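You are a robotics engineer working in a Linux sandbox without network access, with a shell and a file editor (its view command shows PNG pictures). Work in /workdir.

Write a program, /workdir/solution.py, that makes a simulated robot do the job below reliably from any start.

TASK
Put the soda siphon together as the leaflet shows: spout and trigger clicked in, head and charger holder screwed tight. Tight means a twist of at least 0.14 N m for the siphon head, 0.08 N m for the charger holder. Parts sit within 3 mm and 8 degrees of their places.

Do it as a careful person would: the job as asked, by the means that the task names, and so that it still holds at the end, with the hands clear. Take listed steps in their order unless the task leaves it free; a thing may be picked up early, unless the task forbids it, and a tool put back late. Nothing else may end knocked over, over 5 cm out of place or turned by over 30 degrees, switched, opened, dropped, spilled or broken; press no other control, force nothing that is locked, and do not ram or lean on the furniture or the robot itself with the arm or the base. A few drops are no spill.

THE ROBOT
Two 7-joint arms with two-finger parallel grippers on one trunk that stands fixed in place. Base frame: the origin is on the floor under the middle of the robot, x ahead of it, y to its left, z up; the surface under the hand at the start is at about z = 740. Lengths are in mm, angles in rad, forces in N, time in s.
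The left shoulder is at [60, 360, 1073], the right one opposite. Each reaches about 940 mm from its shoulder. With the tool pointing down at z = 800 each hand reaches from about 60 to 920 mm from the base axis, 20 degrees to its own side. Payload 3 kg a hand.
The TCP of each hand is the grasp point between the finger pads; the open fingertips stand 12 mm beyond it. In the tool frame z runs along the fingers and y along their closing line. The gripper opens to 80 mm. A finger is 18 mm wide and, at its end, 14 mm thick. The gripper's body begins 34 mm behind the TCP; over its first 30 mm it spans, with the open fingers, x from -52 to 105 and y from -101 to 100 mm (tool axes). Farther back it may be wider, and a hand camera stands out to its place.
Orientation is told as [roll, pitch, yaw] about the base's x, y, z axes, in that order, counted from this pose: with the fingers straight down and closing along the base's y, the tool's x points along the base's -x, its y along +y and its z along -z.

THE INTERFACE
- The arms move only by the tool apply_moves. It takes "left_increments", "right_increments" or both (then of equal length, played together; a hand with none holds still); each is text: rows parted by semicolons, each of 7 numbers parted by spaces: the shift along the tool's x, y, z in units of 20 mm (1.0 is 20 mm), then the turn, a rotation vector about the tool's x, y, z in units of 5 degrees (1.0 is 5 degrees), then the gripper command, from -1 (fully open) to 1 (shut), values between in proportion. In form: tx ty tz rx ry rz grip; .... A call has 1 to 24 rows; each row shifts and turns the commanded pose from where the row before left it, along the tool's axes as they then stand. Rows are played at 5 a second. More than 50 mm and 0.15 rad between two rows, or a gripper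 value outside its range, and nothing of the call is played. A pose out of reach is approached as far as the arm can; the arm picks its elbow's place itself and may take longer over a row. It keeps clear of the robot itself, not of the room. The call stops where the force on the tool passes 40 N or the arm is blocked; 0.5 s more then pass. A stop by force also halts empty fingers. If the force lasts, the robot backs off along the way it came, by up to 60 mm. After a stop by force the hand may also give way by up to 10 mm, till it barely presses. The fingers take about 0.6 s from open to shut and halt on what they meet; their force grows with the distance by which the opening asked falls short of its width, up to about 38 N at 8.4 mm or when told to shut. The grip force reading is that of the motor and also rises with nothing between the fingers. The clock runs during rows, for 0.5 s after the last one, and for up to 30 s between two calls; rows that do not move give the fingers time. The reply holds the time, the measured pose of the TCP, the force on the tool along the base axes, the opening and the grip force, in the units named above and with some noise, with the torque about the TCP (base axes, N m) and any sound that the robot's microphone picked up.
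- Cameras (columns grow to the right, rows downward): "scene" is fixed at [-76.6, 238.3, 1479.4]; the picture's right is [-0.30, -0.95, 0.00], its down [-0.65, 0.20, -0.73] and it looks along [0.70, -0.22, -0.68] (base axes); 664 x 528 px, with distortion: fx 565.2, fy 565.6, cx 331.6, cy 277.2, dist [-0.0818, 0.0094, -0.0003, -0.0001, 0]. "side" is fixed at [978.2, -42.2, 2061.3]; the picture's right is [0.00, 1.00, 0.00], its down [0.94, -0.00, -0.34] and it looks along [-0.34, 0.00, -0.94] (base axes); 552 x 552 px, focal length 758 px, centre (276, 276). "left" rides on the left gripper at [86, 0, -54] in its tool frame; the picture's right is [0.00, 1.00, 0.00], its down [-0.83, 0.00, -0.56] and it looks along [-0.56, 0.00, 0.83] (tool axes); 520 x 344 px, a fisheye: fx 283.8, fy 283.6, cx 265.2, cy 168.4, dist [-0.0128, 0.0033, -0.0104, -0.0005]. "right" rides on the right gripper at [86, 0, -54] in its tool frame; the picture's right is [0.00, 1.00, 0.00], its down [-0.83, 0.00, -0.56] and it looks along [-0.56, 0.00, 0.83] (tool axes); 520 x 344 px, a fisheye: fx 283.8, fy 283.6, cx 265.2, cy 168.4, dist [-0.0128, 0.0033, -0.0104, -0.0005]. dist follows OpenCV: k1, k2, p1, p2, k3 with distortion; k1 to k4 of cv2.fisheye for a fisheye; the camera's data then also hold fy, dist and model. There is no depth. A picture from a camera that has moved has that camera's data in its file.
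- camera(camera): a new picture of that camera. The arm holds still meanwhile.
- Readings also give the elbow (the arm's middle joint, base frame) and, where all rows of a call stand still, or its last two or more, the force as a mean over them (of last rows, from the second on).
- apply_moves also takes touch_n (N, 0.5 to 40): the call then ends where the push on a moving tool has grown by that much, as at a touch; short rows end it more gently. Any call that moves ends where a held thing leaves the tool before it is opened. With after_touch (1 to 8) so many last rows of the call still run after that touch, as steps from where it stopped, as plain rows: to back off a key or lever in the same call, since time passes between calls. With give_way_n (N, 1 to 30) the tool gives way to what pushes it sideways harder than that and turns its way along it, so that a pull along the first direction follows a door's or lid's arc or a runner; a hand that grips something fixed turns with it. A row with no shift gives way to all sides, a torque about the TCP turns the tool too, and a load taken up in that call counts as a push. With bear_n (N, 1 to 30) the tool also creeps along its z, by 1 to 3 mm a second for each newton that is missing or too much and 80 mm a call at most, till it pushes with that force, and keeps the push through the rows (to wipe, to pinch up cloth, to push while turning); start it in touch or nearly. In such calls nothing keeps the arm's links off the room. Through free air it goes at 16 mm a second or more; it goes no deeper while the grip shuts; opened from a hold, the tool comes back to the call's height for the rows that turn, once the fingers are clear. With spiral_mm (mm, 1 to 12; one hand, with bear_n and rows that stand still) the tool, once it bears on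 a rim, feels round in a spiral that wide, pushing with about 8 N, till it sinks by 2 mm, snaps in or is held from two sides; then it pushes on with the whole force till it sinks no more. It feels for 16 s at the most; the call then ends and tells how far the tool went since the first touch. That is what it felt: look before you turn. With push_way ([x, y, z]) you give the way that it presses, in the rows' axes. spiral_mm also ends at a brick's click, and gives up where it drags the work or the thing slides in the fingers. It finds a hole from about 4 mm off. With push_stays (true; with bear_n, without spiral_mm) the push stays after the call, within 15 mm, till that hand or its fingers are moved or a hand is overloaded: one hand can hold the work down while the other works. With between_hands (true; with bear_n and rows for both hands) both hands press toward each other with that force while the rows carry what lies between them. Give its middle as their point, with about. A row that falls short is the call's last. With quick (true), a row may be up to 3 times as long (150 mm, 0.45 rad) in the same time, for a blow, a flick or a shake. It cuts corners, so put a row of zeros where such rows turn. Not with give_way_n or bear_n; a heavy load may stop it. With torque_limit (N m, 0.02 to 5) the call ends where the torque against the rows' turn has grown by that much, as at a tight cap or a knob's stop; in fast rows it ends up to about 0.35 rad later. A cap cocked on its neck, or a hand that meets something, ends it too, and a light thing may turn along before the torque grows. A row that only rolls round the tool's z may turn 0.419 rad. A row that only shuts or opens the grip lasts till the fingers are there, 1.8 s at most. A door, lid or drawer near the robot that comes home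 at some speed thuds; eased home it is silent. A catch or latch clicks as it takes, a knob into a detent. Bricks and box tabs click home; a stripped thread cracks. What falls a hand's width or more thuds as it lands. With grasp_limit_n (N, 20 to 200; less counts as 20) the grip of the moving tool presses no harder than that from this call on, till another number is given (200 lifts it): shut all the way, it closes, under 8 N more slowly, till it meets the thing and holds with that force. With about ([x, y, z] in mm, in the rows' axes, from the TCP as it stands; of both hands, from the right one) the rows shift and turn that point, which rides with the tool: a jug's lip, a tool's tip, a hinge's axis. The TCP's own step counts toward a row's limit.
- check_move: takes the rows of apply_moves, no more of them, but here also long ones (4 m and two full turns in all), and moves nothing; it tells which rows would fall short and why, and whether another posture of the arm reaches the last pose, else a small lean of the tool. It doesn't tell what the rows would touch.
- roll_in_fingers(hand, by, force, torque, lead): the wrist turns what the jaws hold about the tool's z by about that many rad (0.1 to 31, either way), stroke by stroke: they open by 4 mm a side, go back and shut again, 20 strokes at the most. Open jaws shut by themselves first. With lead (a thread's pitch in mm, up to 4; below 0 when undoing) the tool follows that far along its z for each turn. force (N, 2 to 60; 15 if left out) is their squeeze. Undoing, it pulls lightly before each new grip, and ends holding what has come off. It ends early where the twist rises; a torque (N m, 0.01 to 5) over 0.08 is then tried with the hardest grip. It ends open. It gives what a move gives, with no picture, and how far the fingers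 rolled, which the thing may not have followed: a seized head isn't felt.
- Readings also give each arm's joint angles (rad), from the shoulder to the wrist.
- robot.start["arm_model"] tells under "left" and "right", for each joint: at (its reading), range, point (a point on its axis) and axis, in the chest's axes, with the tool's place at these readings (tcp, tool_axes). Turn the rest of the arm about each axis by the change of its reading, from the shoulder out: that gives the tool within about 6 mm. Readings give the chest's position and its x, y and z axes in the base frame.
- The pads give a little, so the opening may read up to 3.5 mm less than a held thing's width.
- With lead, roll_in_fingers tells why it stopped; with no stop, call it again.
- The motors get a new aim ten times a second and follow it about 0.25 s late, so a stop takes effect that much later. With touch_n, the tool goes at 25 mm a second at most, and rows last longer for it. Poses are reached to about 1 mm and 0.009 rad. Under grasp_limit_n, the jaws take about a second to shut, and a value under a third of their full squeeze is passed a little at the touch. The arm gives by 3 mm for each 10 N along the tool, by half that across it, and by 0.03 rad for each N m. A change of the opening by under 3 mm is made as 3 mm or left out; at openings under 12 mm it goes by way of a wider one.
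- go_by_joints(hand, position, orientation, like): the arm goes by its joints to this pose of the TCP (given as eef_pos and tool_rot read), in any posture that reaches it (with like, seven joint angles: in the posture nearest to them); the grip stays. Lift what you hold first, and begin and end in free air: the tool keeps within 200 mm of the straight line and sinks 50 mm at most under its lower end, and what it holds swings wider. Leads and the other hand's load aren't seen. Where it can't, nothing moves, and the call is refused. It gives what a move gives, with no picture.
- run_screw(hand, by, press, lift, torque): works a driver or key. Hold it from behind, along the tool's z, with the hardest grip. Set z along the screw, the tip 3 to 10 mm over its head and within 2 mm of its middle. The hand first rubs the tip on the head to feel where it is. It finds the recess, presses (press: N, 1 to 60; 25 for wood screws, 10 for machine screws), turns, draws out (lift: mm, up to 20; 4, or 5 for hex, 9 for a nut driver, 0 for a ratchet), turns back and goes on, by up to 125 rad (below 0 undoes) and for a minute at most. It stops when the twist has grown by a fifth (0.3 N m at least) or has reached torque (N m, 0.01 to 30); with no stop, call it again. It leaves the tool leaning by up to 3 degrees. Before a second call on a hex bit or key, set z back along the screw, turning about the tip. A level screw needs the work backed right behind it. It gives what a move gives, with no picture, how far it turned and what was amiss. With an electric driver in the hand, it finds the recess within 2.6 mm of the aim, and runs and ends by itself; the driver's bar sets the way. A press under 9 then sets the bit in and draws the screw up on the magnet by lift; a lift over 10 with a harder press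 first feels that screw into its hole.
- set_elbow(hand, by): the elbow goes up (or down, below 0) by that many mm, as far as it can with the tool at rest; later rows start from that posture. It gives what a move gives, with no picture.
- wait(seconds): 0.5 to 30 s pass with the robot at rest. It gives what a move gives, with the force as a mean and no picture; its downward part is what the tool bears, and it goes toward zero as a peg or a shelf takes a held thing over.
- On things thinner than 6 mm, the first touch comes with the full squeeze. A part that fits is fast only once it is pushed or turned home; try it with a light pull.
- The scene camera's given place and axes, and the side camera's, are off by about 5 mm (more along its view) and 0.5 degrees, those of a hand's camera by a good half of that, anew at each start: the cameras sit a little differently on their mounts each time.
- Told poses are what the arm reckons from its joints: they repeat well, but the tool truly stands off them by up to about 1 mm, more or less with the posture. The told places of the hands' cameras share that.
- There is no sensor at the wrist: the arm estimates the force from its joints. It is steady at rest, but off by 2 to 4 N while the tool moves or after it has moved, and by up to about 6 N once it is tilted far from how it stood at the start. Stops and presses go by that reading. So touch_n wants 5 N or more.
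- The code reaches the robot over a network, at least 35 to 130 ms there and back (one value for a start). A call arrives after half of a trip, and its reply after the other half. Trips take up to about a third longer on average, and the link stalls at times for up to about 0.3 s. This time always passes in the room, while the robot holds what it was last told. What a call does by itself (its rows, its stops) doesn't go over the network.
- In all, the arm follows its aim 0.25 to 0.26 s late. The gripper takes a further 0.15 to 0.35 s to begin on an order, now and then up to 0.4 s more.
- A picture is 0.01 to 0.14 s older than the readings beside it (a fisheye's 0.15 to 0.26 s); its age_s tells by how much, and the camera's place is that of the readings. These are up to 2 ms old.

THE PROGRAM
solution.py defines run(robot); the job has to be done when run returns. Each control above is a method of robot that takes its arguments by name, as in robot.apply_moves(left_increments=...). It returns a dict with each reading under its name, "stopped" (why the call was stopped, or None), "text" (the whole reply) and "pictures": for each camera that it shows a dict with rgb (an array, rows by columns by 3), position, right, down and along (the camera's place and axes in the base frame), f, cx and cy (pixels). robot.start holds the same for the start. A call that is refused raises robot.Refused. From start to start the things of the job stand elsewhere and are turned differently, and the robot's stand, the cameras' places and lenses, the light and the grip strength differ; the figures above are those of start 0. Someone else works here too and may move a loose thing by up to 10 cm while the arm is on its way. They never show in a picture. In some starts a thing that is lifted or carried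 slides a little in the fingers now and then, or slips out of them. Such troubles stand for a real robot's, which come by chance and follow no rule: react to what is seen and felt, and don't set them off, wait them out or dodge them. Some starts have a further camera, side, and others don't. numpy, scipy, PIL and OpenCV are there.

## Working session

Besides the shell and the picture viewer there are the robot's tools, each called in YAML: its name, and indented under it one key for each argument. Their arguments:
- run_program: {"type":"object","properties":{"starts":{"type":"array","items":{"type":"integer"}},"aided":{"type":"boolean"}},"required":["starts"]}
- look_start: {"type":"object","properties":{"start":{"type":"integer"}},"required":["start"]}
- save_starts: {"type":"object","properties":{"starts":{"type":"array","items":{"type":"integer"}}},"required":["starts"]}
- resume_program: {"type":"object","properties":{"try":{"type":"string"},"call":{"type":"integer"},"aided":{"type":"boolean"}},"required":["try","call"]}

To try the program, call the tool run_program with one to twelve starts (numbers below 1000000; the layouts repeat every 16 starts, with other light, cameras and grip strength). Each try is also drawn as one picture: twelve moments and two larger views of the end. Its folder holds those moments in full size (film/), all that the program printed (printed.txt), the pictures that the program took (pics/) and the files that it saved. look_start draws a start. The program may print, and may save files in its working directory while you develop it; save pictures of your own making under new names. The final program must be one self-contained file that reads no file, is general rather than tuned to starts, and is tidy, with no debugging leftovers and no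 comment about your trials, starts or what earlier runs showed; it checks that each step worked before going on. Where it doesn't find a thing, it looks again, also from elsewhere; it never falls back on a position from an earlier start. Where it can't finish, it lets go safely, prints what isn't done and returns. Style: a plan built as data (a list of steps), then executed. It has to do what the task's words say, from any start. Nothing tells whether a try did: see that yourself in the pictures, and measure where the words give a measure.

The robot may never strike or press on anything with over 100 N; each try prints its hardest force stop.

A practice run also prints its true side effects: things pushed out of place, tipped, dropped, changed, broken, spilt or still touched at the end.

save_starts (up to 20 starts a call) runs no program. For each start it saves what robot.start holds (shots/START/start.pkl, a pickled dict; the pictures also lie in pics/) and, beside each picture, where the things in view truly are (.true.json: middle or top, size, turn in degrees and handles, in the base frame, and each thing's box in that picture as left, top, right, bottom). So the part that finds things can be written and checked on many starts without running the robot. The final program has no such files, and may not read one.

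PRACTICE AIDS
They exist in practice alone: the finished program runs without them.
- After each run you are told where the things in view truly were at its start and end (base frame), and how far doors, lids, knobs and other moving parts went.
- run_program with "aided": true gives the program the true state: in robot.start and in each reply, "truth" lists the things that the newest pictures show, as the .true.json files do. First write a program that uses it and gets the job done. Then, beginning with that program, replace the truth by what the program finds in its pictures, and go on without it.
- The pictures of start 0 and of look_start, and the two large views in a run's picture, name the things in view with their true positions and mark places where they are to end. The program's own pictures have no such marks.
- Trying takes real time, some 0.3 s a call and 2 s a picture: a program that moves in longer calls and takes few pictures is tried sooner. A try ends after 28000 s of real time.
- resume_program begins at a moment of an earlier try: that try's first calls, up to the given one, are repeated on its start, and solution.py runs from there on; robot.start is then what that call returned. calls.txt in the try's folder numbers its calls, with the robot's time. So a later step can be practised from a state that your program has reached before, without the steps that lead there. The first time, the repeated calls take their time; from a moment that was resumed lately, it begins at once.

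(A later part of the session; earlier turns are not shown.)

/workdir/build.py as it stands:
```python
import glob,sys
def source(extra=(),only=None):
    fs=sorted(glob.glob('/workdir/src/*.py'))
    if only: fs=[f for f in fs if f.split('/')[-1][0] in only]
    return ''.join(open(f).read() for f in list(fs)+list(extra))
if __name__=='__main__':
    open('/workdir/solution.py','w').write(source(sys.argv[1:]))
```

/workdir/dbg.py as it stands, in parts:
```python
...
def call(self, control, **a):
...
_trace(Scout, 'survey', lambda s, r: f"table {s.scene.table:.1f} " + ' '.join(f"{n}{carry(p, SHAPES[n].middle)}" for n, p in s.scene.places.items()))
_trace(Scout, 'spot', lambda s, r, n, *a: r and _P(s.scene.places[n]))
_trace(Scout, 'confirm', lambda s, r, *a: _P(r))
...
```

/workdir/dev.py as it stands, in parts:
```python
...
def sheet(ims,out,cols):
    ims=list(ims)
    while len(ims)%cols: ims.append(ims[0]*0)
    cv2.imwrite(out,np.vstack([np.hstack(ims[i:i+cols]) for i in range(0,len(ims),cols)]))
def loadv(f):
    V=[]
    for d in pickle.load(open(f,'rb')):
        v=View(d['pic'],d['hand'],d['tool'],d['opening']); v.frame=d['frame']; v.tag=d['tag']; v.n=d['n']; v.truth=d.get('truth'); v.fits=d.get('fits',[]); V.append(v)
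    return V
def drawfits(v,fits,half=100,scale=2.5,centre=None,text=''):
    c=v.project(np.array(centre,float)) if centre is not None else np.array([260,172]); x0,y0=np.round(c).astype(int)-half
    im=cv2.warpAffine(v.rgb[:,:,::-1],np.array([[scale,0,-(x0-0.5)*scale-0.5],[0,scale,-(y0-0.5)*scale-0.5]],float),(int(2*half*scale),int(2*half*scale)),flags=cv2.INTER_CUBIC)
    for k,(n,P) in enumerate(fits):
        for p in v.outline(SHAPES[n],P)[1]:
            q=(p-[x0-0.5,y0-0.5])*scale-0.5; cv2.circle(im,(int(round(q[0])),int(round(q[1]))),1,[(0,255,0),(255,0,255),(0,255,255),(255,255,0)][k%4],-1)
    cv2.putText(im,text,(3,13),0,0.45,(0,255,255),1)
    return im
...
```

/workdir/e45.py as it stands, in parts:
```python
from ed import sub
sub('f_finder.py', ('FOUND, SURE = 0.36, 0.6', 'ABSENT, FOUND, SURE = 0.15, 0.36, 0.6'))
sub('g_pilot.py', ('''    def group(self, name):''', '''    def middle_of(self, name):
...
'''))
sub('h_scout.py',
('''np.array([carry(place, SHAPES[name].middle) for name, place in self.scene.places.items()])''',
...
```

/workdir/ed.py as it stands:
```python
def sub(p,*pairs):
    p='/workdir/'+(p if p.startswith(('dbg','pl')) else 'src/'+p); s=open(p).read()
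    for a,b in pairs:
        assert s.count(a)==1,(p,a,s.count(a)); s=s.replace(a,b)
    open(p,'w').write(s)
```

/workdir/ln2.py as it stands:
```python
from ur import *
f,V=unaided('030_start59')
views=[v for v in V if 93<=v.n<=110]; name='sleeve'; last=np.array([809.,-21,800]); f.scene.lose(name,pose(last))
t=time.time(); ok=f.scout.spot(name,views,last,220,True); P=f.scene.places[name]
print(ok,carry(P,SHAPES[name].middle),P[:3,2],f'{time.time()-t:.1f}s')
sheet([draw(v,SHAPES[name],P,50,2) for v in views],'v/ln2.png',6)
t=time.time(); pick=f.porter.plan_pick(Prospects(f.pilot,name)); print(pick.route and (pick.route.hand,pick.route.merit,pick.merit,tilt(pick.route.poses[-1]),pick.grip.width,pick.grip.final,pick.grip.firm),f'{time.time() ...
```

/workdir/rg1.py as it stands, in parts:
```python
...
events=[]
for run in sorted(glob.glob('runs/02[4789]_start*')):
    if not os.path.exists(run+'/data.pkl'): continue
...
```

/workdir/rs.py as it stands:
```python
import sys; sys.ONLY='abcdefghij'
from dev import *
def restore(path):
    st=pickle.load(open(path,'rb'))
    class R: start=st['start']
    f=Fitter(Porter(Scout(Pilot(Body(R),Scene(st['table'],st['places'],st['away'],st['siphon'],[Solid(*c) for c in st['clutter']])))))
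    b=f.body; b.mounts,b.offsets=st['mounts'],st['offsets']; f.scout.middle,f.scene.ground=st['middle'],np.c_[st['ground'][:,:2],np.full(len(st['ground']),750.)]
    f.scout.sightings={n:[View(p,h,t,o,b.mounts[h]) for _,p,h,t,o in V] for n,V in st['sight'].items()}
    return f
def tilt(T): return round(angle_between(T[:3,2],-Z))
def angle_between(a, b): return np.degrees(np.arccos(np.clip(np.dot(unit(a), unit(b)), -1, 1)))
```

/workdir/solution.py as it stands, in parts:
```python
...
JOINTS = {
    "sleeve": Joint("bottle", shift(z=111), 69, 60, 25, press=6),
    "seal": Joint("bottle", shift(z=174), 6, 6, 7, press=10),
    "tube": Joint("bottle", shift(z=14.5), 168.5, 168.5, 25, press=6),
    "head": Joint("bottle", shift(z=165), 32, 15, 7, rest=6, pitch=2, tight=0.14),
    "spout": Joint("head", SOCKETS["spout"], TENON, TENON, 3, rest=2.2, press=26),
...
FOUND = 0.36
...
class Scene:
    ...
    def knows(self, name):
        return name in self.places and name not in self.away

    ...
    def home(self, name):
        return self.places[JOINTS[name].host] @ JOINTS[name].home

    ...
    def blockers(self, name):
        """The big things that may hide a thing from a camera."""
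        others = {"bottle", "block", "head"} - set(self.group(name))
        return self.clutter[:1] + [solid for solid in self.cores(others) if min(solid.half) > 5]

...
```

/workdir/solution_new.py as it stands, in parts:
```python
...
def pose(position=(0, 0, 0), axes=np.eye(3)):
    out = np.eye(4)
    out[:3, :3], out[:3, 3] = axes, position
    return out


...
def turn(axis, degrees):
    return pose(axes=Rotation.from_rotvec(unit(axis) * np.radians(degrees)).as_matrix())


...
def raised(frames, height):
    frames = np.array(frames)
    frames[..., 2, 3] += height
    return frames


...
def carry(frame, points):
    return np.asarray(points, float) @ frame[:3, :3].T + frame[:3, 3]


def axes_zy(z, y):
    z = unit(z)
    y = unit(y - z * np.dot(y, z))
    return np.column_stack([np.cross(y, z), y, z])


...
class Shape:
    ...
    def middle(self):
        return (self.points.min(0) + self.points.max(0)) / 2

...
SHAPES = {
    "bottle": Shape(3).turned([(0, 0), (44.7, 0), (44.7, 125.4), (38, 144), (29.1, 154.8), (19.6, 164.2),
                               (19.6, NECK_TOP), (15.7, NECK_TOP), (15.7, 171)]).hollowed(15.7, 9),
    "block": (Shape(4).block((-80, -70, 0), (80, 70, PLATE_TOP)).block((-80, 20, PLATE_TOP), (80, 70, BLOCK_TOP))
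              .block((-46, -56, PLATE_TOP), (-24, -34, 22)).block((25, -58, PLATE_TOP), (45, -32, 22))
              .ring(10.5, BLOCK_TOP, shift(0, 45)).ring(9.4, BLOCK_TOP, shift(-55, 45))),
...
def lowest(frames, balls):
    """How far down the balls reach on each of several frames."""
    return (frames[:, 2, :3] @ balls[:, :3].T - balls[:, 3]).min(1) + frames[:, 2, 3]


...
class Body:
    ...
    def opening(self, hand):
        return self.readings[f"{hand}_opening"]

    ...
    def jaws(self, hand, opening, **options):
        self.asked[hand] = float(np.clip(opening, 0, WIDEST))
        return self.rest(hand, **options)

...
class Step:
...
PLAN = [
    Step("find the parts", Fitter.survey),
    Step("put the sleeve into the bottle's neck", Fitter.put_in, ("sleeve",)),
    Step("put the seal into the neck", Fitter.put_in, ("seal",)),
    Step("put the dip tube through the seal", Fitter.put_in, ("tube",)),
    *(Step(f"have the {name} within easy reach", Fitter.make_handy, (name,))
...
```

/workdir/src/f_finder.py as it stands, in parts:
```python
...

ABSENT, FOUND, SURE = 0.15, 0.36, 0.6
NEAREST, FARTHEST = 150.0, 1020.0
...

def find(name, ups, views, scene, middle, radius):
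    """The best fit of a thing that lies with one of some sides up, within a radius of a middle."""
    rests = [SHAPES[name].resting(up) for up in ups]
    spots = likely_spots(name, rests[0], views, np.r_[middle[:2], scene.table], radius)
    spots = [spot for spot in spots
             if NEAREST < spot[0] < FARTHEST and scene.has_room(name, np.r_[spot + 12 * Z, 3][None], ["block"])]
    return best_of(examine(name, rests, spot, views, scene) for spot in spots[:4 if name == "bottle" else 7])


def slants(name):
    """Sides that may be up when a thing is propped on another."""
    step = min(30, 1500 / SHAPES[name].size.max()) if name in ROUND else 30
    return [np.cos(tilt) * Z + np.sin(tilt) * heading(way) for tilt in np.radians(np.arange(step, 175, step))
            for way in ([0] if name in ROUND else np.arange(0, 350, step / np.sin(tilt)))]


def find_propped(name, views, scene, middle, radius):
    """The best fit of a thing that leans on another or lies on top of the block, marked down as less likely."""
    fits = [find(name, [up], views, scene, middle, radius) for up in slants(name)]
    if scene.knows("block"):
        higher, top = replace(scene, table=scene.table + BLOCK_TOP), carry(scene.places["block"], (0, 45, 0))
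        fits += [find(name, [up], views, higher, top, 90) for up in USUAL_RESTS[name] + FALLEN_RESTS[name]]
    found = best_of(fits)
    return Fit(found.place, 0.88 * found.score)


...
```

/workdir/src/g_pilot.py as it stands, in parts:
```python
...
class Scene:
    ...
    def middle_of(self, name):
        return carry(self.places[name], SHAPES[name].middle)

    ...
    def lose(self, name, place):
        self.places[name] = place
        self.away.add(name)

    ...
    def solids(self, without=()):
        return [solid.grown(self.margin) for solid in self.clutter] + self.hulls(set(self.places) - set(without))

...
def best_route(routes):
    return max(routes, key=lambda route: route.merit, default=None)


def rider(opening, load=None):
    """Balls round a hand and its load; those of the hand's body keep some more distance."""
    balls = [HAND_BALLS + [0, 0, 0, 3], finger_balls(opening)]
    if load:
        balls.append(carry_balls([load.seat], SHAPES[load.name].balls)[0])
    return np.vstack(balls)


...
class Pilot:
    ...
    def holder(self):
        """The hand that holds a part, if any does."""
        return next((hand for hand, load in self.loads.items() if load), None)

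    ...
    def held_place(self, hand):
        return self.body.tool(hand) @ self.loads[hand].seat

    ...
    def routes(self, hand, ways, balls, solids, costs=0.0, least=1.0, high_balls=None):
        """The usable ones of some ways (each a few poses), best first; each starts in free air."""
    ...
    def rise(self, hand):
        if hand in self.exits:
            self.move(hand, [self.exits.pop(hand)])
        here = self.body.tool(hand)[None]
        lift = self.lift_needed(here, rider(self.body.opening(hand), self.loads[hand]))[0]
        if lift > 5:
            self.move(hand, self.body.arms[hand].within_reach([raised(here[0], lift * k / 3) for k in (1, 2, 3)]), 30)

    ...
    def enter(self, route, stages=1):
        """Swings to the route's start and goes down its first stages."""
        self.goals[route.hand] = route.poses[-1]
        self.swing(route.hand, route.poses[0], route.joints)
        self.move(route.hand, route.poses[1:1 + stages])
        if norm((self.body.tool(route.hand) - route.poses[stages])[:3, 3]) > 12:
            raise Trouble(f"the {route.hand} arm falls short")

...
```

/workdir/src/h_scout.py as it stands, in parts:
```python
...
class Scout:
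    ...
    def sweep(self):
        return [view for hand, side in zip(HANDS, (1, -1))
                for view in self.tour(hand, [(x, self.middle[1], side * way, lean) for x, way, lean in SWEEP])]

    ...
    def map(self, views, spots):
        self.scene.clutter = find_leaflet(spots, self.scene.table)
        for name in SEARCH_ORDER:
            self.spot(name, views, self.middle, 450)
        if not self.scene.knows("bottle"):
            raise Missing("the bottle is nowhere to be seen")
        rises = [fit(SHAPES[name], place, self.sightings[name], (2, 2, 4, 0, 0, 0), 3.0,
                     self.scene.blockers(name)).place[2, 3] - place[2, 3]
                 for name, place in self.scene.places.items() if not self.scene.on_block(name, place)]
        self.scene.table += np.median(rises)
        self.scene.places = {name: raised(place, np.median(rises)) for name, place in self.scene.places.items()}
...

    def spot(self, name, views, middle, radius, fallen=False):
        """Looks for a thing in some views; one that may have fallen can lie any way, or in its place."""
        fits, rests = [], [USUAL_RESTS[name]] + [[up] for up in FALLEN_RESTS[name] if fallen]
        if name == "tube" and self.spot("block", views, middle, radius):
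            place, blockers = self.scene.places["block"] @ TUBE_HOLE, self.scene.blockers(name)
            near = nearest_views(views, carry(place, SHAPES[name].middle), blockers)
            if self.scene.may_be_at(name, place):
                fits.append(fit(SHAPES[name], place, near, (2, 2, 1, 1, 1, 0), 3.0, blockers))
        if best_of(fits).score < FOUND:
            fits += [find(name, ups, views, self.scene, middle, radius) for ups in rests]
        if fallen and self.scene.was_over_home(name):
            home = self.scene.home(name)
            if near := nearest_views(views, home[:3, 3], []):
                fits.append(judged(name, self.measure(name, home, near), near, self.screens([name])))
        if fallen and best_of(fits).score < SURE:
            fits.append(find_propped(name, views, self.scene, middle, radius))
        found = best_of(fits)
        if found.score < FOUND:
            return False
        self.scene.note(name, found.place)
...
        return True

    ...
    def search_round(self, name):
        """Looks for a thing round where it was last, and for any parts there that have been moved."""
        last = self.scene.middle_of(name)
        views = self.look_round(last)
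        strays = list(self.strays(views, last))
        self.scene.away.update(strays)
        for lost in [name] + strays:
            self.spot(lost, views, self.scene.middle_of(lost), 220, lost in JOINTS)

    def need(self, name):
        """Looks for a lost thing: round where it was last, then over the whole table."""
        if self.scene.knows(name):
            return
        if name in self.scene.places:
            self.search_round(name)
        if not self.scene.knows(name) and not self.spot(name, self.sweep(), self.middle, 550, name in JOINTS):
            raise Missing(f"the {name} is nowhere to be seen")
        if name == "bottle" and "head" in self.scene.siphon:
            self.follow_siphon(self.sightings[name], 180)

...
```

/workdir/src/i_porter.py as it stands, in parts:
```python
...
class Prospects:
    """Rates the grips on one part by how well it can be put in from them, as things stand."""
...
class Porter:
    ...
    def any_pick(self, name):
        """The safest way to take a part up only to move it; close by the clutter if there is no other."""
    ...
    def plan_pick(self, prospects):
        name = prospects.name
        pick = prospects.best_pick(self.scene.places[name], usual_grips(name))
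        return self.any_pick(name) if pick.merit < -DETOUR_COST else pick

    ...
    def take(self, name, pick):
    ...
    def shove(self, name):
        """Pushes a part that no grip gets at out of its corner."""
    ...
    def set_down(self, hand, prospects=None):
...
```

```bash
cd /workdir && pkill -f rg1.py; cat > e46.py <<'EOF'
from ed import sub
sub('f_finder.py', ('0.15, 0.36, 0.6', '0.15, 0.36, 0.5'),
('''def find(name, ups, views, scene, middle, radius):
    """The best fit of a thing that lies with one of some sides up, within a radius of a middle."""''',
'''def find(name, ups, views, scene, middle, radius, tries=7):
    """The best fit of a thing that lies with one of some sides up, within a radius of a middle."""'''),
('''spots[:4 if name == "bottle" else 7])''', '''spots[:4 if name == "bottle" else tries])'''),
('''find(name, [up], views, scene, middle, radius) for up in slants(name)]''', '''find(name, [up], views, scene, middle, radius, 4) for up in slants(name)]'''),
('''higher, top, 90) for up''', '''higher, top, 90, 4) for up'''))
EOF
python3 e46.py; sed -i "s/runs\/02\[4789\]_start\*/runs\/02[89]_start*/" rg1.py
export OMP_NUM_THREADS=1 OPENBLAS_NUM_THREADS=1; (timeout 570 python3 rg1.py 0 > rg_0.txt 2>&1 &) ; timeout 560 python3 rg1.py 1 > rg_1.txt 2>&1; cat rg_0.txt rg_1.txt
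```

```text
55
028_start39 seal ([505.0, -186.0, 744.0], 0) flat 0.80 [504, -187, 744] None  
028_start39 spout ([891.0, -177.0, 746.0], 90) flat 0.68 [891, -177, 746] None  
028_start46 charger ([668.0, 444.0, 749.0], 90) flat 0.63 [669, 443, 749] None  
028_start46 holder ([289.0, 273.0, 755.0], 90) flat 0.76 [289, 272, 754] None  
029_start48 spout ([307.0, 81.0, 746.0], 90) flat 0.66 [307, 81, 746] None  ['trigger']
029_start48 trigger ([497.0, 46.0, 747.0], 85) flat 0.64 [497, 46, 748] None  
029_start49 trigger ([440.0, -63.0, 747.0], 85) flat 0.65 [440, -63, 748] None  
029_start49 charger ([643.0, -150.0, 772.0], 0) flat 0.67 [644, -150, 773] None  
029_start49 charger ([643.0, -150.0, 772.0], 0) flat 0.74 [644, -149, 773] None  
029_start49 charger ([643.0, -150.0, 772.0], 0) flat 0.66 [643, -151, 773] None  
029_start49 charger ([643.0, -150.0, 772.0], 0) flat 0.73 [643, -150, 773] None  
029_start50 seal ([676.0, -87.0, 744.0], 0) flat 0.76 [677, -84, 744] None  
029_start50 seal ([676.0, -87.0, 744.0], 0) flat 0.75 [678, -85, 744] None  
029_start50 spout ([577.0, 39.0, 746.0], 90) flat 0.64 [579, 40, 746] None  
029_start50 trigger ([580.0, 64.0, 747.0], 85) flat 0.66 [582, 66, 747] None  
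029_start51 seal ([796.0, -152.0, 744.0], 0) flat 0.81 [796, -153, 744] None  
029_start51 spout ([387.0, -79.0, 746.0], 90) flat 0.62 [387, -80, 745] None  
55
028_start39 charger ([-224.0, 721.0, 9.0], 90) flat 0.31 [648, -120, 749] prop 0.45 [836, -144, 771] 23s WINS 
028_start39 spout ([891.0, -177.0, 746.0], 90) flat 0.67 [890, -178, 745] None  
028_start46 seal ([640.0, 376.0, 744.0], 0) flat 0.71 [641, 376, 744] None  
028_start46 spout ([707.0, 611.0, 746.0], 90) flat 0.58 [708, 611, 745] None  
028_start46 sleeve ([433.0, 213.0, 752.0], 85) flat 0.63 [434, 214, 752] None  
029_start48 trigger ([562.0, 46.0, 747.0], 85) flat 0.70 [562, 45, 748] None  
029_start49 spout ([576.0, -111.0, 746.0], 90) flat 0.64 [577, -111, 746] None  
029_start49 spout ([576.0, -114.0, 746.0], 90) flat 0.63 [577, -113, 745] None  
029_start49 charger ([643.0, -150.0, 772.0], 0) flat 0.72 [644, -150, 773] None  
029_start49 charger ([643.0, -150.0, 772.0], 0) flat 0.76 [643, -149, 773] None  
029_start49 charger ([643.0, -150.0, 772.0], 0) flat 0.73 [643, -150, 773] None  
029_start49 holder ([680.0, -135.0, 755.0], 90) flat 0.78 [680, -135, 755] None  
029_start50 seal ([568.0, -98.0, 744.0], 0) flat 0.74 [570, -96, 744] None  
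029_start50 spout ([581.0, 88.0, 746.0], 90) flat 0.67 [583, 89, 746] None  
029_start50 spout ([572.0, 77.0, 746.0], 90) flat 0.64 [575, 78, 745] None  
029_start50 holder ([636.0, -117.0, 777.0], 180) flat 0.58 [638, -115, 777] None  
029_start51 trigger ([457.0, -57.0, 747.0], 85) flat 0.64 [457, -58, 747] None  
029_start53 seal ([384.0, -60.0, 744.0], 0) flat 0.71 [384, -59, 745] None  
029_start53 seal ([384.0, -60.0, 744.0], 0) flat 0.70 [384, -59, 745] None  
029_start54 sleeve ([640.0, -55.0, 771.0], 0) flat 0.65 [641, -56, 773] None  
029_start54 trigger ([735.0, -58.0, 747.0], 85) flat 0.64 [737, -58, 747] None  
029_start54 trigger ([575.0, -71.0, 747.0], 85) flat 0.65 [576, -71, 747] None  
029_start55 trigger ([427.0, -127.0, 747.0], 85) flat 0.61 [427, -127, 747] None  
```

```bash
cd /workdir && cat > e47.py <<'EOF'
from ed import sub
sub('h_scout.py',
('''    def spot(self, name, views, middle, radius, fallen=False):
        """Looks for a thing in some views; one that may have fallen can lie any way, or in its place."""
''', '''    def spot(self, name, views, middle, radius, fallen=False, least=FOUND):
        """Looks for a thing in some views, and gives the score of a find; a fallen one can lie any way or at home."""
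'''),
('''        if found.score < FOUND:
            return False
''', '''        if found.score < least:
            return 0.0
'''),
('''self.scene.blockers(name))
        return True
''', '''self.scene.blockers(name))
        return found.score
'''),
('''        for lost in [name] + strays:
            self.spot(lost, views, self.scene.middle_of(lost), 220, lost in JOINTS)
''', '''        for stray in strays:
            self.spot(stray, views, self.scene.middle_of(stray), 130, True, SURE)
        return self.spot(name, views, last, 220, name in JOINTS)
'''),
('''        if name in self.scene.places:
            self.search_round(name)
        if not self.scene.knows(name) and not self.spot(name, self.sweep(), self.middle, 550, name in JOINTS):
''', '''        score = self.search_round(name) if name in self.scene.places else 0.0
        if score < SURE:
            self.spot(name, self.sweep(), self.middle, 550, name in JOINTS, max(score, FOUND))
        if not self.scene.knows(name):
'''))
EOF
python3 e47.py; python3 build.py && python3 undef.py solution.py; cp solution_030.py solution.py; sed -n 75,135p src/h_scout.py; sed -i 's/^print(ok,/print("score",ok,/' ln2.py; python3 ln2.py
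```

```text
undefined {}
unused []
attrs set()
long []
        self.scene.table += np.median(rises)
        self.scene.places = {name: raised(place, np.median(rises)) for name, place in self.scene.places.items()}
        self.scene.ground = np.array([self.scene.middle_of(name) for name in self.scene.places])

    def spot(self, name, views, middle, radius, fallen=False, least=FOUND):
        """Looks for a thing in some views, and gives the score of a find; a fallen one can lie any way or at home."""
        fits, rests = [], [USUAL_RESTS[name]] + [[up] for up in FALLEN_RESTS[name] if fallen]
        if name == "tube" and self.spot("block", views, middle, radius):
            place, blockers = self.scene.places["block"] @ TUBE_HOLE, self.scene.blockers(name)
            near = nearest_views(views, carry(place, SHAPES[name].middle), blockers)
            if self.scene.may_be_at(name, place):
                fits.append(fit(SHAPES[name], place, near, (2, 2, 1, 1, 1, 0), 3.0, blockers))
        if best_of(fits).score < FOUND:
            fits += [find(name, ups, views, self.scene, middle, radius) for ups in rests]
        if fallen and self.scene.was_over_home(name):
            home = self.scene.home(name)
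            if near := nearest_views(views, home[:3, 3], []):
                fits.append(judged(name, self.measure(name, home, near), near, self.screens([name])))
        if fallen and best_of(fits).score < SURE:
            fits.append(find_propped(name, views, self.scene, middle, radius))
        found = best_of(fits)
        if found.score < least:
            return 0.0
        self.scene.note(name, found.place)
        self.sightings[name] = nearest_views(views, self.scene.middle_of(name), self.scene.blockers(name))
        return found.score

    def strays(self, views, spot):
        """The loose parts round a spot that are not where some views should show them."""
        for name in filter(self.scene.knows, JOINTS):
            place, blockers = self.scene.places[name], self.scene.blockers(name)
            points = carry(place, SHAPES[name].balls[:, :3])
            showing = [view for view in views if view.shows(points, blockers).mean() > 0.8]
            if showing and name not in self.scene.siphon and norm((self.scene.middle_of(name) - spot)[:2]) < 200:
                found = fit(SHAPES[name], place, showing, freedom(name, place, self.scene), 4.0, blockers)
                if judged(name, found, showing, blockers).score < ABSENT:
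                    yield name

    def search_round(self, name):
        """Looks for a thing round where it was last, and for any parts there that have been moved."""
        last = self.scene.middle_of(name)
        views = self.look_round(last)
        strays = list(self.strays(views, last))
        self.scene.away.update(strays)
        for stray in strays:
            self.spot(stray, views, self.scene.middle_of(stray), 130, True, SURE)
        return self.spot(name, views, last, 220, name in JOINTS)

    def need(self, name):
        """Looks for a lost thing: round where it was last, then over the whole table."""
        if self.scene.knows(name):
            return
        score = self.search_round(name) if name in self.scene.places else 0.0
        if score < SURE:
            self.spot(name, self.sweep(), self.middle, 550, name in JOINTS, max(score, FOUND))
        if not self.scene.knows(name):
            raise Missing(f"the {name} is nowhere to be seen")
        if name == "bottle" and "head" in self.scene.siphon:
            self.follow_siphon(self.sightings[name], 180)

    def confirm(self, name, hand):
score 0.561541565910964 [790.14 -21.74 770.56] [-0.6  -0.04  0.8 ] 14.8s
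('left', np.float64(-3.049191659756418), np.float64(-6.137299585789284), 7, 30, True, True) 1.4s
```

```bash
cd /workdir && cat > x4.py <<'EOF'


_done = set()
def _drop(f, name, where):
    if name in _done: return
    if not f.pilot.holder():
        f.scout.need(name); f.porter.take(name, f.porter.any_pick(name))
    hand = f.pilot.holder(); arm = f.body.arms[hand]
    f.pilot.rise(hand)
    target = carry(f.scene.places['block'], where)
    tool = f.body.tool(hand); balls = rider(f.body.opening(hand), f.pilot.loads[hand])
    mid = carry(f.pilot.held_place(hand), SHAPES[name].middle)
    base = pose(target - mid) @ tool
    goals = np.array([pose(target) @ turn(Z, a) @ pose(-target) @ base for a in range(0, 360, 30)])
    goals = raised(goals, target[2] - lowest(goals, balls))
    route = best_route(f.pilot.routes(hand, goals[:, None], balls, f.scene.solids()))
    if not route:
        f.porter.set_down(hand); _done.add(name); return
    f.pilot.enter(route)
    f.scene.lose(name, f.pilot.held_place(hand)); f.pilot.loads[hand] = None; _done.add(name)
    f.body.jaws(hand, f.body.opening(hand) + 14); f.body.call('wait', seconds=1.5); f.pilot.rise(hand)
def _regain(f, name):
    if not f.pilot.holder():
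        for _ in range(3):
            f.scout.need(name)
            if (pick := f.porter.plan_pick(Prospects(f.pilot, name))).route:
                f.porter.take(name, pick); break
            f.porter.shove(name)
    f.porter.set_down(f.pilot.holder())
_spots = dict(tube=(-20, 60, 55), sleeve=(-30, 74, 45), holder=(20, 20, 60), charger=(-20, 17, 45), trigger=(30, 45, 55), spout=(-25, 18, 50), head=(0, 5, 50), seal=(0, 70, 50))
PLAN[1:] = [s for n, w in _spots.items() for s in (Step('drop ' + n, _drop, (n, w)), Step('regain ' + n, _regain, (n,)))]
ATTEMPTS, SEARCHES = 5, 1
_co = carry_out
def carry_out(step, fitter):
    _co(step, fitter); return True
EOF
sed -i "s/^_trace(Scout, 'spot', lambda s, r, n, \*a: r and _P(s.scene.places\[n\]))/_trace(Scout, 'spot', lambda s, r, n, *a: r and f'{r:.2f} mid {s.scene.middle_of(n)} ' + _P(s.scene.places[n]))/" dbg.py; grep -n "'spot'" dbg.py; python3 build.py dbg.py x4.py
```

```text
61:_trace(Scout, 'spot', lambda s, r, n, *a: r and f'{r:.2f} mid {s.scene.middle_of(n)} ' + _P(s.scene.places[n]))
```

run_program:
  starts: [17,19]
  aided: true

```text
start 17: the program ran to its end; ended at 702 s after 366 calls; force stops 0; side effects: none; picture: runs/031_start17/film.png
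truly, at the start (base frame, mm): siphon bottle middle [406.0, -205.0, 830.0], turned -24.0 degrees; white filler sleeve middle [703.0, 20.0, 779.0], turned 53.0 degrees; orange seal middle [424.0, 54.0, 744.0], turned 110.0 degrees; dip tube middle [585.0, -32.0, 839.0], turned 179.0 degrees; soda charger middle [668.0, -107.0, 772.0], turned 144.0 degrees; siphon head middle [485.0, -29.0, 768.0], turned -128.0 degrees; steel spout middle [568.0, -143.0, 746.0], turned 67.0 degrees; red trigger middle [636.0, -176.0, 747.0], turned -139.0 degrees; charger holder middle [378.0, -51.0, 755.0], turned -68.0 degrees; leaflet middle [500.0, -541.0, 873.0], turned 0.0 degrees; leaflet middle [708.0, -328.0, 873.0], turned 179.0 degrees; drying block middle [640.0, 12.0, 760.0], turned 179.0 degrees
truly, at the end (base frame, mm): siphon bottle middle [406.0, -205.0, 830.0], turned -24.0 degrees; white filler sleeve middle [504.0, 42.0, 752.0], turned 119.0 degrees; orange seal middle [424.0, 54.0, 744.0], turned 110.0 degrees; dip tube middle [529.0, -96.0, 747.0], turned -111.0 degrees; soda charger middle [600.0, -94.0, 749.0], turned 31.0 degrees; siphon head middle [485.0, -29.0, 768.0], turned -128.0 degrees; steel spout middle [567.0, -146.0, 746.0], turned 66.0 degrees; red trigger middle [636.0, -176.0, 747.0], turned -139.0 degrees; charger holder middle [389.0, -41.0, 755.0], turned 60.0 degrees; leaflet middle [708.0, -328.0, 873.0], turned 179.0 degrees; drying block middle [640.0, 12.0, 760.0], turned 179.0 degrees
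Trying to regain sleeve: the charger is not where it was
Trying to drop charger: the charger is not where it was
Trying to drop charger: the charger slipped out of the right hand
ertools.dropwhile(lambda step: carry_out(step, fitter), PLAN))
                                                   ~~~~~~~~~^^^^^^^^^^^^^^
  File "solution.py", line 2602, in carry_out
    _co(step, fitter); return True
    ~~~^^^^^^^^^^^^^^
  File "solution.py", line 2543, in carry_out
    r = _carry_out(step, fitter)
  File "solution.py", line 2427, in carry_out
    step.action(fitter, *step.parts)
    ~~~~~~~~~~~^^^^^^^^^^^^^^^^^^^^^
  File "solution.py", line 2574, in _drop
    f.scout.need(name); f.porter.take(name, f.porter.any_pick(name))
                        ~~~~~~~~~~~~~^^^^^^^^^^^^^^^^^^^^^^^^^^^^^^^
  File "solution.py", line 2492, in new
    try: r = old(self, *a, **k)
             ~~~^^^^^^^^^^^^^^^
  File "solution.py", line 1867, in take
    hand, grip = pick.route.hand, pick.grip
                 ^^^^^^^^^^^^^^^
AttributeError: 'NoneType' object has no attribute 'hand'

calls 366 clock 702 cpu 218 views 83

start 19: the program ran to its end; ended at 2627 s after 1242 calls; force stops 0; side effects: none; picture: runs/031_start19/film.png
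truly, at the start (base frame, mm): siphon bottle middle [502.0, -147.0, 830.0], turned -169.0 degrees; white filler sleeve middle [628.0, -214.0, 771.0], turned -174.0 degrees; orange seal middle [851.0, -56.0, 744.0], turned -63.0 degrees; dip tube middle [608.0, -86.0, 839.0], turned 176.0 degrees; soda charger middle [693.0, -185.0, 772.0], turned -114.0 degrees; siphon head middle [364.0, -129.0, 768.0], turned 18.0 degrees; steel spout middle [589.0, 10.0, 752.0], turned 172.0 degrees; red trigger middle [628.0, -160.0, 747.0], turned -95.0 degrees; charger holder middle [281.0, -49.0, 755.0], turned 65.0 degrees; leaflet middle [697.0, -348.0, 873.0], turned 180.0 degrees; drying block middle [666.0, -45.0, 760.0], turned 176.0 degrees; leaflet middle [500.0, -591.0, 873.0], turned 0.0 degrees
truly, at the end (base frame, mm): siphon bottle middle [502.0, -147.0, 830.0], turned -169.0 degrees; white filler sleeve middle [518.0, -22.0, 752.0], turned 20.0 degrees; orange seal middle [662.0, -121.0, 744.0], turned 56.0 degrees; dip tube middle [415.0, -38.0, 747.0], turned -2.0 degrees; soda charger middle [452.0, -31.0, 749.0], turned -30.0 degrees; siphon head middle [665.0, -55.0, 808.0], turned 139.0 degrees; steel spout middle [376.0, -62.0, 746.0], turned -60.0 degrees; red trigger middle [670.0, -185.0, 747.0], turned 10.0 degrees; charger holder middle [291.0, -46.0, 755.0], turned 89.0 degrees
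Trying to regain tube: the left hand missed the tube
Trying to regain tube: the tube slipped out of the left hand
Trying to regain sleeve: the right hand missed the sleeve
Trying to regain sleeve: the charger is not where it was
Trying to regain sleeve: the charger is not where it was
Trying to drop charger: the charger is not where it was
Trying to drop spout: the spout is not where it was
Trying to regain head: the head is not where it was
Trying to regain head: the left hand met something on its way to a grip
Trying to regain head: the right hand met something on its way to a grip
Trying to regain head: the head lies otherwise than it did
Trying to regain head: the left hand missed the head
Trying to drop seal: the right hand fell short on its way to a grip
Trying to regain seal: the seal is not where it was
Trying to regain seal: the seal is not where it was
Trying to regain seal: the seal is not where it was
Trying to regain seal: the seal is nowhere to be seen
The siphon is put together.
calls 1241 clock 2627 cpu 981 views 303
```

```bash
cd /workdir; cp solution_030.py solution.py; ps aux --sort=-%cpu | head -5 | cut -c1-150; for s in 17 19; do echo "=== $s"; grep -E "^====|= spot|^!!|= plan_pick|= any_pick|plan_shove |  T (tube|sleeve|holder|charger|trigger|spout|head|seal) " runs/031_start$s/log.txt | awk '/^====/{if($0~/find the/)skip=1;else skip=0} !skip' | awk '/ T /{last[$2]=$0;next} /= spot/{for(k in last)print last[k]; delete last} {print}' | cut -c1-150 > v/l31_$s.txt; wc -l v/l31_$s.txt; done; cat v/l31_17.txt
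```

```text
USER       PID %CPU %MEM    VSZ   RSS TTY      STAT START   TIME COMMAND
root      6850  0.7  0.0      0     0 ?        I    06:34   5:24 [kdamond.0]
root         1  0.5  0.3  67688 15072 ?        S<Ll Dec24   6:34 /process_api --firecracker-init --addr 0.0.0.0:2024 --max-ws-buffer-size 32768 --bloc
root     12404  0.0  0.0      0     0 ?        I    18:05   0:00 [kworker/1:2-mm_percpu_wq]
=== 17
41 v/l31_17.txt
=== 19
141 v/l31_19.txt
==== drop tube (after call 66)
   = any_pick tube right tilt 0 merit -0.0 w17.8 firm True at [  0.   0. 173.] cpu11
==== regain tube (after call 82)
     T tube [623.0, -130.0, 767.0] 148.0 102 [738.0, 796.0]
   = spot 0.56 mid [640.8  12.6 759.1] [640.8  12.6 739.1] z[0.0, 0.0, 1.0] yaw178.8 cpu6
   = spot 0.76 mid [ 623.9 -129.9  767.4] [668.1 -52.8 786.9] z[-0.49, -0.85, -0.21] yaw-118.3 cpu9
   = plan_pick tube right tilt 12 merit -1.7 -10.2 w9 final False firm True cpu8
     T tube [529.0, -98.0, 747.0] 90.0 89 [733.0, 760.0]
   = spot 0.58 mid [640.6  12.5 759.7] [640.6  12.5 739.7] z[0.0, 0.0, 1.0] yaw178.9 cpu5
   = spot 0.81 mid [529.3 -98.4 747. ] [620.3 -99.  744.7] z[-1.0, 0.01, 0.03] yaw-0.4 cpu8
==== drop sleeve (after call 136)
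   = any_pick sleeve left tilt 0 merit -0.0 w30 firm True at [ 0.   0.  60.5] cpu25
==== regain sleeve (after call 154)
     T charger [656.0, -140.0, 749.0] -177.0 90 [736.0, 762.0]
     T sleeve [701.0, -125.0, 752.0] 85.0 85 [730.0, 775.0]
   = spot 0.73 mid [ 702.  -125.3  752.6] [ 670.6 -123.8  749.9] z[1.0, -0.05, 0.08] yaw177.3 cpu4
   = plan_pick sleeve right tilt 10 merit -0.9 -10.5 w19.8 final False firm True cpu2
!! confirm the charger is not where it was
   = spot 0.72 mid [ 702.1 -125.4  752.4] [ 670.7 -123.8  749.8] z[1.0, -0.05, 0.08] yaw177.2 cpu5
   = plan_pick sleeve right tilt 10 merit -1.2 -12.1 w19.8 final False firm True cpu2
     T sleeve [504.0, 42.0, 752.0] 119.0 85 [731.0, 773.0]
   = spot 0.65 mid [505.4  42.  752.7] [478.5  25.8 750. ] z[0.86, 0.51, 0.08] yaw-149.1 cpu8
==== drop holder (after call 233)
   = any_pick holder right tilt 0 merit -1.1 w29.6 firm True at [-4.  0. 14.] cpu4
==== regain holder (after call 253)
     T holder [645.0, 26.0, 763.0] 78.0 90 [745.0, 780.0]
   = spot 0.78 mid [645.8  26.4 762.8] [609.   33.9 763.1] z[0.98, -0.2, -0.01] yaw-21.0 cpu3
   = any_pick holder left tilt 11 merit -10.2 w32.0 firm False at [6.4 0.1 4.8] cpu2
   = plan_pick holder left tilt 11 merit -10.2 -inf w32.0 final False firm False cpu2
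     T holder [389.0, -41.0, 755.0] 60.0 90 [737.0, 772.0]
   = spot 0.83 mid [389.6 -40.5 754.5] [357.  -22.1 754.5] z[0.87, -0.49, 0.0] yaw0.0 cpu4
==== drop charger (after call 309)
   = any_pick charger left tilt 0 merit 0.0 w17.8 firm True at [ 0.  0. 44.] cpu8
!! confirm the charger is not where it was
   = spot 0.66 mid [ 656.2 -138.6  749. ] [ 655.3 -106.4  749. ] z[0.03, -1.0, 0.0] yaw0.0 cpu8
   = any_pick charger right tilt 11 merit -6.5 w20.0 firm False at [-0.3  0.3 13.2] cpu2
     T spout [567.0, -146.0, 746.0] 66.0 90 [737.0, 755.0]
     T tube [529.0, -96.0, 747.0] -111.0 88 [733.0, 761.0]
     T charger [600.0, -94.0, 749.0] 31.0 90 [737.0, 761.0]
   = spot 0.53 mid [471.9 -76.4 749.2] [499.3 -93.4 749.3] z[-0.85, 0.53, 0.0] yaw0.0 cpu10
   = any_pick None cpu3
```

```bash
cd /workdir && cat v/l31_19.txt | cut -c1-125
```

```text
==== drop tube (after call 66)
   = any_pick tube left tilt 0 merit -0.0 w17.8 firm True at [  0.   0. 173.] cpu7
==== regain tube (after call 82)
     T tube [645.0, -32.0, 752.0] -104.0 90 [740.0, 765.0]
   = spot 0.56 mid [664.8 -44.8 759.6] [664.8 -44.8 739.6] z[0.0, 0.0, 1.0] yaw176.1 cpu8
   = spot 0.81 mid [644.7 -31.8 753. ] [733.  -53.8 752.5] z[-0.97, 0.24, 0.01] yaw-46.1 cpu13
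   = any_pick tube left tilt 9 merit -5.2 w16.0 firm False at [ -0.4  -4.  180.6] cpu7
   = plan_pick tube left tilt 9 merit -5.2 -inf w16.0 final False firm False cpu8
!! take the left hand missed the tube
     T tube [645.0, -32.0, 752.0] -105.0 90 [740.0, 765.0]
   = spot 0.58 mid [664.9 -45.  759.9] [664.9 -45.  739.9] z[0.0, 0.0, 1.0] yaw176.2 cpu6
   = spot 0.81 mid [644.5 -32.1 753.3] [732.6 -54.9 753.1] z[-0.97, 0.25, 0.0] yaw-85.5 cpu14
   = any_pick tube left tilt 2 merit -5.3 w16.0 firm False at [ -2.4  -6.3 181.6] cpu5
   = plan_pick tube left tilt 2 merit -5.3 -inf w16.0 final False firm False cpu5
!! take the tube slipped out of the left hand
     T spout [591.0, 9.0, 752.0] 169.0 98 [740.0, 764.0]
     T tube [662.0, -32.0, 758.0] 53.0 86 [741.0, 776.0]
   = spot 0.58 mid [666.6 -49.5 760. ] [666.6 -49.5 740. ] z[0.0, 0.0, 1.0] yaw173.6 cpu5
   = spot 0.84 mid [661.5 -32.9 759.7] [742.4 -74.2 754. ] z[-0.89, 0.45, 0.06] yaw-30.3 cpu7
   = plan_pick tube left tilt 4 merit -2.1 -10.6 w9 final False firm True cpu27
     T tube [415.0, -38.0, 747.0] -2.0 88 [732.0, 762.0]
   = spot 0.63 mid [666.8 -49.9 759.8] [666.8 -49.9 739.8] z[0.0, 0.0, 1.0] yaw173.5 cpu5
   = spot 0.74 mid [414.  -38.9 747.4] [ 412.2 -129.9  745.1] z[0.02, 1.0, 0.03] yaw-91.1 cpu8
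==== drop sleeve (after call 203)
   = any_pick sleeve right tilt 0 merit 0.0 w19.8 firm True at [ 0.  0. 39.] cpu5
==== regain sleeve (after call 220)
     T trigger [628.0, -160.0, 747.0] -93.0 85 [737.0, 757.0]
     T charger [699.0, -201.0, 749.0] -159.0 90 [736.0, 762.0]
     T sleeve [657.0, -174.0, 752.0] 80.0 85 [733.0, 771.0]
   = spot 0.47 mid [ 655.7 -174.8  753.1] [ 681.4 -156.7  750.4] z[-0.82, -0.57, 0.08] yaw35.0 cpu27
   = spot 0.66 mid [ 656.1 -174.8  753.5] [ 681.8 -156.8  750.9] z[-0.82, -0.57, 0.08] yaw35.1 cpu5
   = any_pick sleeve right tilt 22 merit -8.8 w32.0 firm False at [10.6 -0.2 66.2] cpu2
   = plan_pick sleeve right tilt 22 merit -8.8 -inf w32.0 final False firm False cpu3
!! take the right hand missed the sleeve
     T charger [699.0, -201.0, 749.0] -159.0 90 [736.0, 761.0]
     T sleeve [655.0, -180.0, 752.0] -24.0 85 [732.0, 773.0]
   = spot 0.53 mid [ 654.4 -180.5  753.1] [ 678.9 -160.9  750.4] z[-0.78, -0.62, 0.08] yaw38.5 cpu2
   = plan_pick sleeve right tilt 5 merit -8.0 -18.5 w19.8 final False firm True cpu1
!! confirm the charger is not where it was
   = spot 0.56 mid [ 654.1 -180.7  753.8] [ 629.6 -200.   757.9] z[0.78, 0.61, -0.13] yaw15.5 cpu14
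   = any_pick sleeve right tilt 2 merit -15.6 w68.0 firm False at [ 5.  -1.6 32.1] cpu3
   = plan_pick sleeve right tilt 2 merit -15.6 -inf w68.0 final False firm False cpu3
!! confirm the charger is not where it was
   = spot 0.51 mid [ 654.3 -180.4  753.3] [ 678.9 -161.   750.6] z[-0.78, -0.62, 0.08] yaw38.3 cpu2
   = plan_pick sleeve right tilt 5 merit -9.9 -21.0 w19.8 final False firm True cpu0
     T sleeve [518.0, -22.0, 752.0] 20.0 85 [729.0, 776.0]
   = spot 0.70 mid [516.8 -21.4 752.6] [531.4 -49.2 749.9] z[-0.46, 0.88, 0.08] yaw-62.4 cpu3
==== drop holder (after call 407)
   = any_pick holder left tilt 0 merit -0.4 w29.6 firm True at [-4.  0. 58.] cpu7
==== regain holder (after call 424)
     T holder [641.0, -30.0, 763.0] 112.0 90 [745.0, 780.0]
   = spot 0.75 mid [640.5 -30.2 763.6] [605.7 -44.3 763.6] z[0.93, 0.38, 0.0] yaw-68.0 cpu4
   = any_pick holder left tilt 6 merit -6.8 w32.0 firm False at [ 4.7  1.3 76.6] cpu3
   = plan_pick holder left tilt 6 merit -6.8 -inf w32.0 final False firm False cpu3
     T holder [291.0, -46.0, 755.0] 89.0 90 [736.0, 774.0]
   = spot 0.81 mid [290.2 -47.  755.2] [327.7 -47.5 755.2] z[-1.0, 0.01, 0.0] yaw0.0 cpu6
==== drop charger (after call 482)
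   = any_pick charger right tilt 0 merit 0.0 w17.8 firm True at [ 0.  0. 44.] cpu7
!! confirm the charger is not where it was
   = spot 0.66 mid [ 696.8 -198.4  749. ] [ 685.2 -168.2  749.1] z[0.36, -0.93, 0.0] yaw0.0 cpu4
   = any_pick charger right tilt 0 merit -2.3 w17.8 firm True at [ 0.  0. 44.] cpu1
==== regain charger (after call 520)
     T charger [691.0, -28.0, 757.0] 81.0 90 [744.0, 769.0]
   = spot 0.71 mid [690.  -27.8 757.2] [722.  -32.1 757.6] z[-0.99, 0.13, -0.01] yaw165.2 cpu6
   = plan_pick charger left tilt 31 merit -8.1 -8.1 w17.8 final True firm True cpu0
     T charger [452.0, -31.0, 749.0] -30.0 90 [738.0, 760.0]
   = spot 0.71 mid [450.5 -31.8 748.8] [434.  -59.6 748.9] z[0.51, 0.86, 0.0] yaw0.0 cpu8
==== drop trigger (after call 578)
   = any_pick trigger right tilt 7 merit -6.0 w12.0 firm False at [ 2.2 44.6 19. ] cpu4
==== regain trigger (after call 593)
     T trigger [642.0, -5.0, 755.0] -59.0 85 [745.0, 765.0]
     T spout [591.0, 10.0, 751.0] 119.0 90 [740.0, 761.0]
   = spot 0.65 mid [641.5  -6.1 756.6] [623.3 -14.8 756.1] z[0.71, -0.7, 0.06] yaw-39.8 cpu4
   = any_pick trigger left tilt 3 merit -4.6 w12.0 firm False at [-5.7 42.7 27. ] cpu5
   = plan_pick trigger left tilt 3 merit -4.6 -inf w12.0 final False firm False cpu5
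     T trigger [670.0, -185.0, 747.0] 10.0 85 [737.0, 757.0]
     T spout [594.0, 20.0, 751.0] 134.0 90 [740.0, 761.0]
   = spot 0.67 mid [ 669.1 -185.5  747.6] [ 670.6 -205.7  747.4] z[0.91, 0.41, 0.07] yaw12.7 cpu3
==== drop spout (after call 650)
   = any_pick spout left tilt 4 merit -2.7 w28.4 firm True at [ 1.  -6.5  2.4] cpu7
!! confirm the spout is not where it was
   = spot 0.58 mid [592.4  19.  751.5] [580.4  33.9 748.9] z[-0.69, -0.72, 0.0] yaw-44.2 cpu20
   = any_pick spout right tilt 7 merit -0.5 w28.4 firm True at [ 1.  -1.3  2.4] cpu7
==== regain spout (after call 694)
     T spout [690.0, -74.0, 786.0] -108.0 90 [777.0, 795.0]
   = spot 0.59 mid [688.5 -74.9 787.1] [697.5 -57.8 788.3] z[-0.93, 0.36, -0.11] yaw3.0 cpu184
   = plan_pick spout left tilt 7 merit -3.9 -14.9 w7.6 final False firm True cpu2
     T spout [376.0, -62.0, 746.0] -60.0 90 [737.0, 755.0]
   = spot 0.66 mid [374.7 -62.5 746.2] [366.7 -44.9 747.8] z[-0.85, -0.52, 0.0] yaw121.5 cpu21
==== drop head (after call 751)
   = any_pick head left tilt 0 merit 0.0 w13.4 firm True at [  0. -37.  31.] cpu3
==== regain head (after call 768)
     T head [667.0, -53.0, 808.0] 138.0 0 [780.0, 836.0]
   = spot 0.57 mid [668.4 -50.4 793.6] [668.  -51.2 821.7] z[-0.01, -0.04, -1.0] yaw-24.2 cpu59
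   = plan_pick head left tilt 2 merit -0.1 -6.4 w13.4 final False firm True cpu1
!! confirm the head is not where it was
   = spot 0.58 mid [666.9 -53.9 793.5] [667.2 -52.  821.5] z[0.02, -0.0, -1.0] yaw153.7 cpu53
   = plan_pick head left tilt 1 merit -0.2 -6.5 w16.4 final False firm True cpu1
!! take the left hand met something on its way to a grip
     T head [668.0, -52.0, 808.0] 133.0 0 [780.0, 836.0]
   = spot 0.60 mid [667.2 -52.1 793.1] [667.3 -50.9 821.1] z[0.03, 0.02, -1.0] yaw149.1 cpu59
   = plan_pick head right tilt 2 merit -0.2 -6.5 w16.4 final False firm True cpu1
!! take the right hand met something on its way to a grip
     T head [667.0, -52.0, 808.0] 133.0 0 [780.0, 836.0]
   = spot 0.55 mid [666.9 -52.9 793.6] [667.3 -50.5 821.6] z[0.02, -0.02, -1.0] yaw154.7 cpu65
   = plan_pick head left tilt 31 merit -1.7 -8.0 w16.4 final False firm True cpu0
!! confirm the head lies otherwise than it did
   = plan_pick head left tilt 32 merit -1.6 -7.9 w13.4 final False firm True cpu1
!! take the left hand missed the head
==== drop seal (after call 883)
   = any_pick seal right tilt 30 merit -1.5 w29.8 firm True at [-0.7  0.   7.8] cpu2
!! take the right hand fell short on its way to a grip
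     T head [665.0, -55.0, 808.0] 139.0 0 [780.0, 836.0]
   = spot 0.80 mid [850.1 -56.3 744.6] [850.1 -56.3 740.1] z[0.0, 0.0, 1.0] yaw0.0 cpu1
   = any_pick seal right tilt 30 merit -1.8 w29.8 firm True at [-0.4 -0.6  7.8] cpu2
==== regain seal (after call 929)
     T seal [662.0, -121.0, 744.0] 56.0 0 [740.0, 749.0]
   = spot 0.0 cpu6
   = spot 0.43 mid [ 653.8 -128.4  756.4] [ 657.1 -125.4  756.4] z[-0.73, -0.69, 0.02] yaw43.6 cpu13
   = any_pick None cpu6
   = plan_pick None cpu6
>> plan_shove seal
   = plan_shove seal right tilt 23 from [690.4 -94.6 772.3] step [-35.   0.   0.] merit 6.2 cpu15
!! confirm the seal is not where it was
   = spot 0.44 mid [ 655.2 -128.9  755.1] [ 658.4 -125.9  754.9] z[-0.73, -0.68, 0.06] yaw44.6 cpu7
   = spot 0.0 cpu13
   = any_pick None cpu7
   = plan_pick None cpu7
>> plan_shove seal
   = plan_shove seal right tilt 30 from [ 728.  -144.   762.4] step [-59.1 -10.4   0. ] merit 6.0 cpu16
!! confirm the seal is not where it was
   = spot 0.0 cpu8
   = spot 0.45 mid [ 653.1 -127.4  756. ] [ 649.7 -130.3  756. ] z[0.77, 0.63, -0.01] yaw42.3 cpu16
   = any_pick None cpu9
   = plan_pick None cpu9
>> plan_shove seal
   = plan_shove seal right tilt 13 from [ 725.1 -138.4  757.9] step [-59.1 -10.4   0. ] merit 4.7 cpu14
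!! confirm the seal is not where it was
   = spot 0.0 cpu10
   = spot 0.0 cpu16
==== take the hands clear (after call 1240)
```

```bash
cd /workdir && grep -E " T block " runs/031_start19/log.txt | uniq | tail -8; grep -nE "look . view|= spot|^====" runs/031_start19/log.txt | awk '/regain head/{a=1} a' | head -12 | cut -c1-60;  grep -nE "look . view|= spot|^====" runs/031_start19/log.txt | awk '/regain seal/{a=1} a' | head -10 | cut -c1-60; grep -E "look . view" runs/031_start17/log.txt | tail -6
```

```text
     T block [666.0, -45.0, 760.0] 176.0 0 [740.0, 780.0]
     T block [668.0, -49.0, 760.0] 174.0 0 [740.0, 780.0]
     T block [668.0, -48.0, 760.0] 173.0 0 [740.0, 780.0]
     T block [679.0, -12.0, 760.0] 158.0 0 [740.0, 780.0]
1051:==== regain head (after call 768)
1055:773 look r view 171
1057:776 look r view 172
1059:779 look r view 173
1061:782 look r view 174
1063:785 look r view 175
1065:788 look r view 176
1067:   = spot 0.57 mid [668.4 -50.4 793.6] [668.  -51.2 821
1075:793 look l view 177
1083:799 look r view 178
1085:802 look r view 179
1087:805 look r view 180
1266:==== regain seal (after call 929)
1269:933 look r view 208
1271:936 look r view 209
1273:939 look r view 210
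1275:942 look r view 211
1277:945 look r view 212
1279:948 look r view 213
1281:   = spot 0.0 cpu6
1285:953 look l view 214
1287:956 look l view 215
351 look r view 77
354 look r view 78
357 look r view 79
360 look r view 80
363 look r view 81
366 look r view 82
```

```bash
cd /workdir && python3 - <<'EOF'
from rs import *
V=loadv('runs/031_start19/data.pkl'); W=loadv('runs/031_start17/data.pkl')
ims=[drawfits(v,[],70,1.9,(667,-53,800)) for v in V[171:177]]+[drawfits(v,[],70,1.9,(662,-100,760)) for v in V[208:214]]
P=pose((499.3,-93.4,749.3),axes_zy((-0.85,0.53,0),Z))
ims+=[drawfits(v,[('charger',P)],70,1.9,(530,-90,750)) for v in W[77:83]]
sheet(ims,'v/t31.png',6)
EOF
```

```text
(no output)
```

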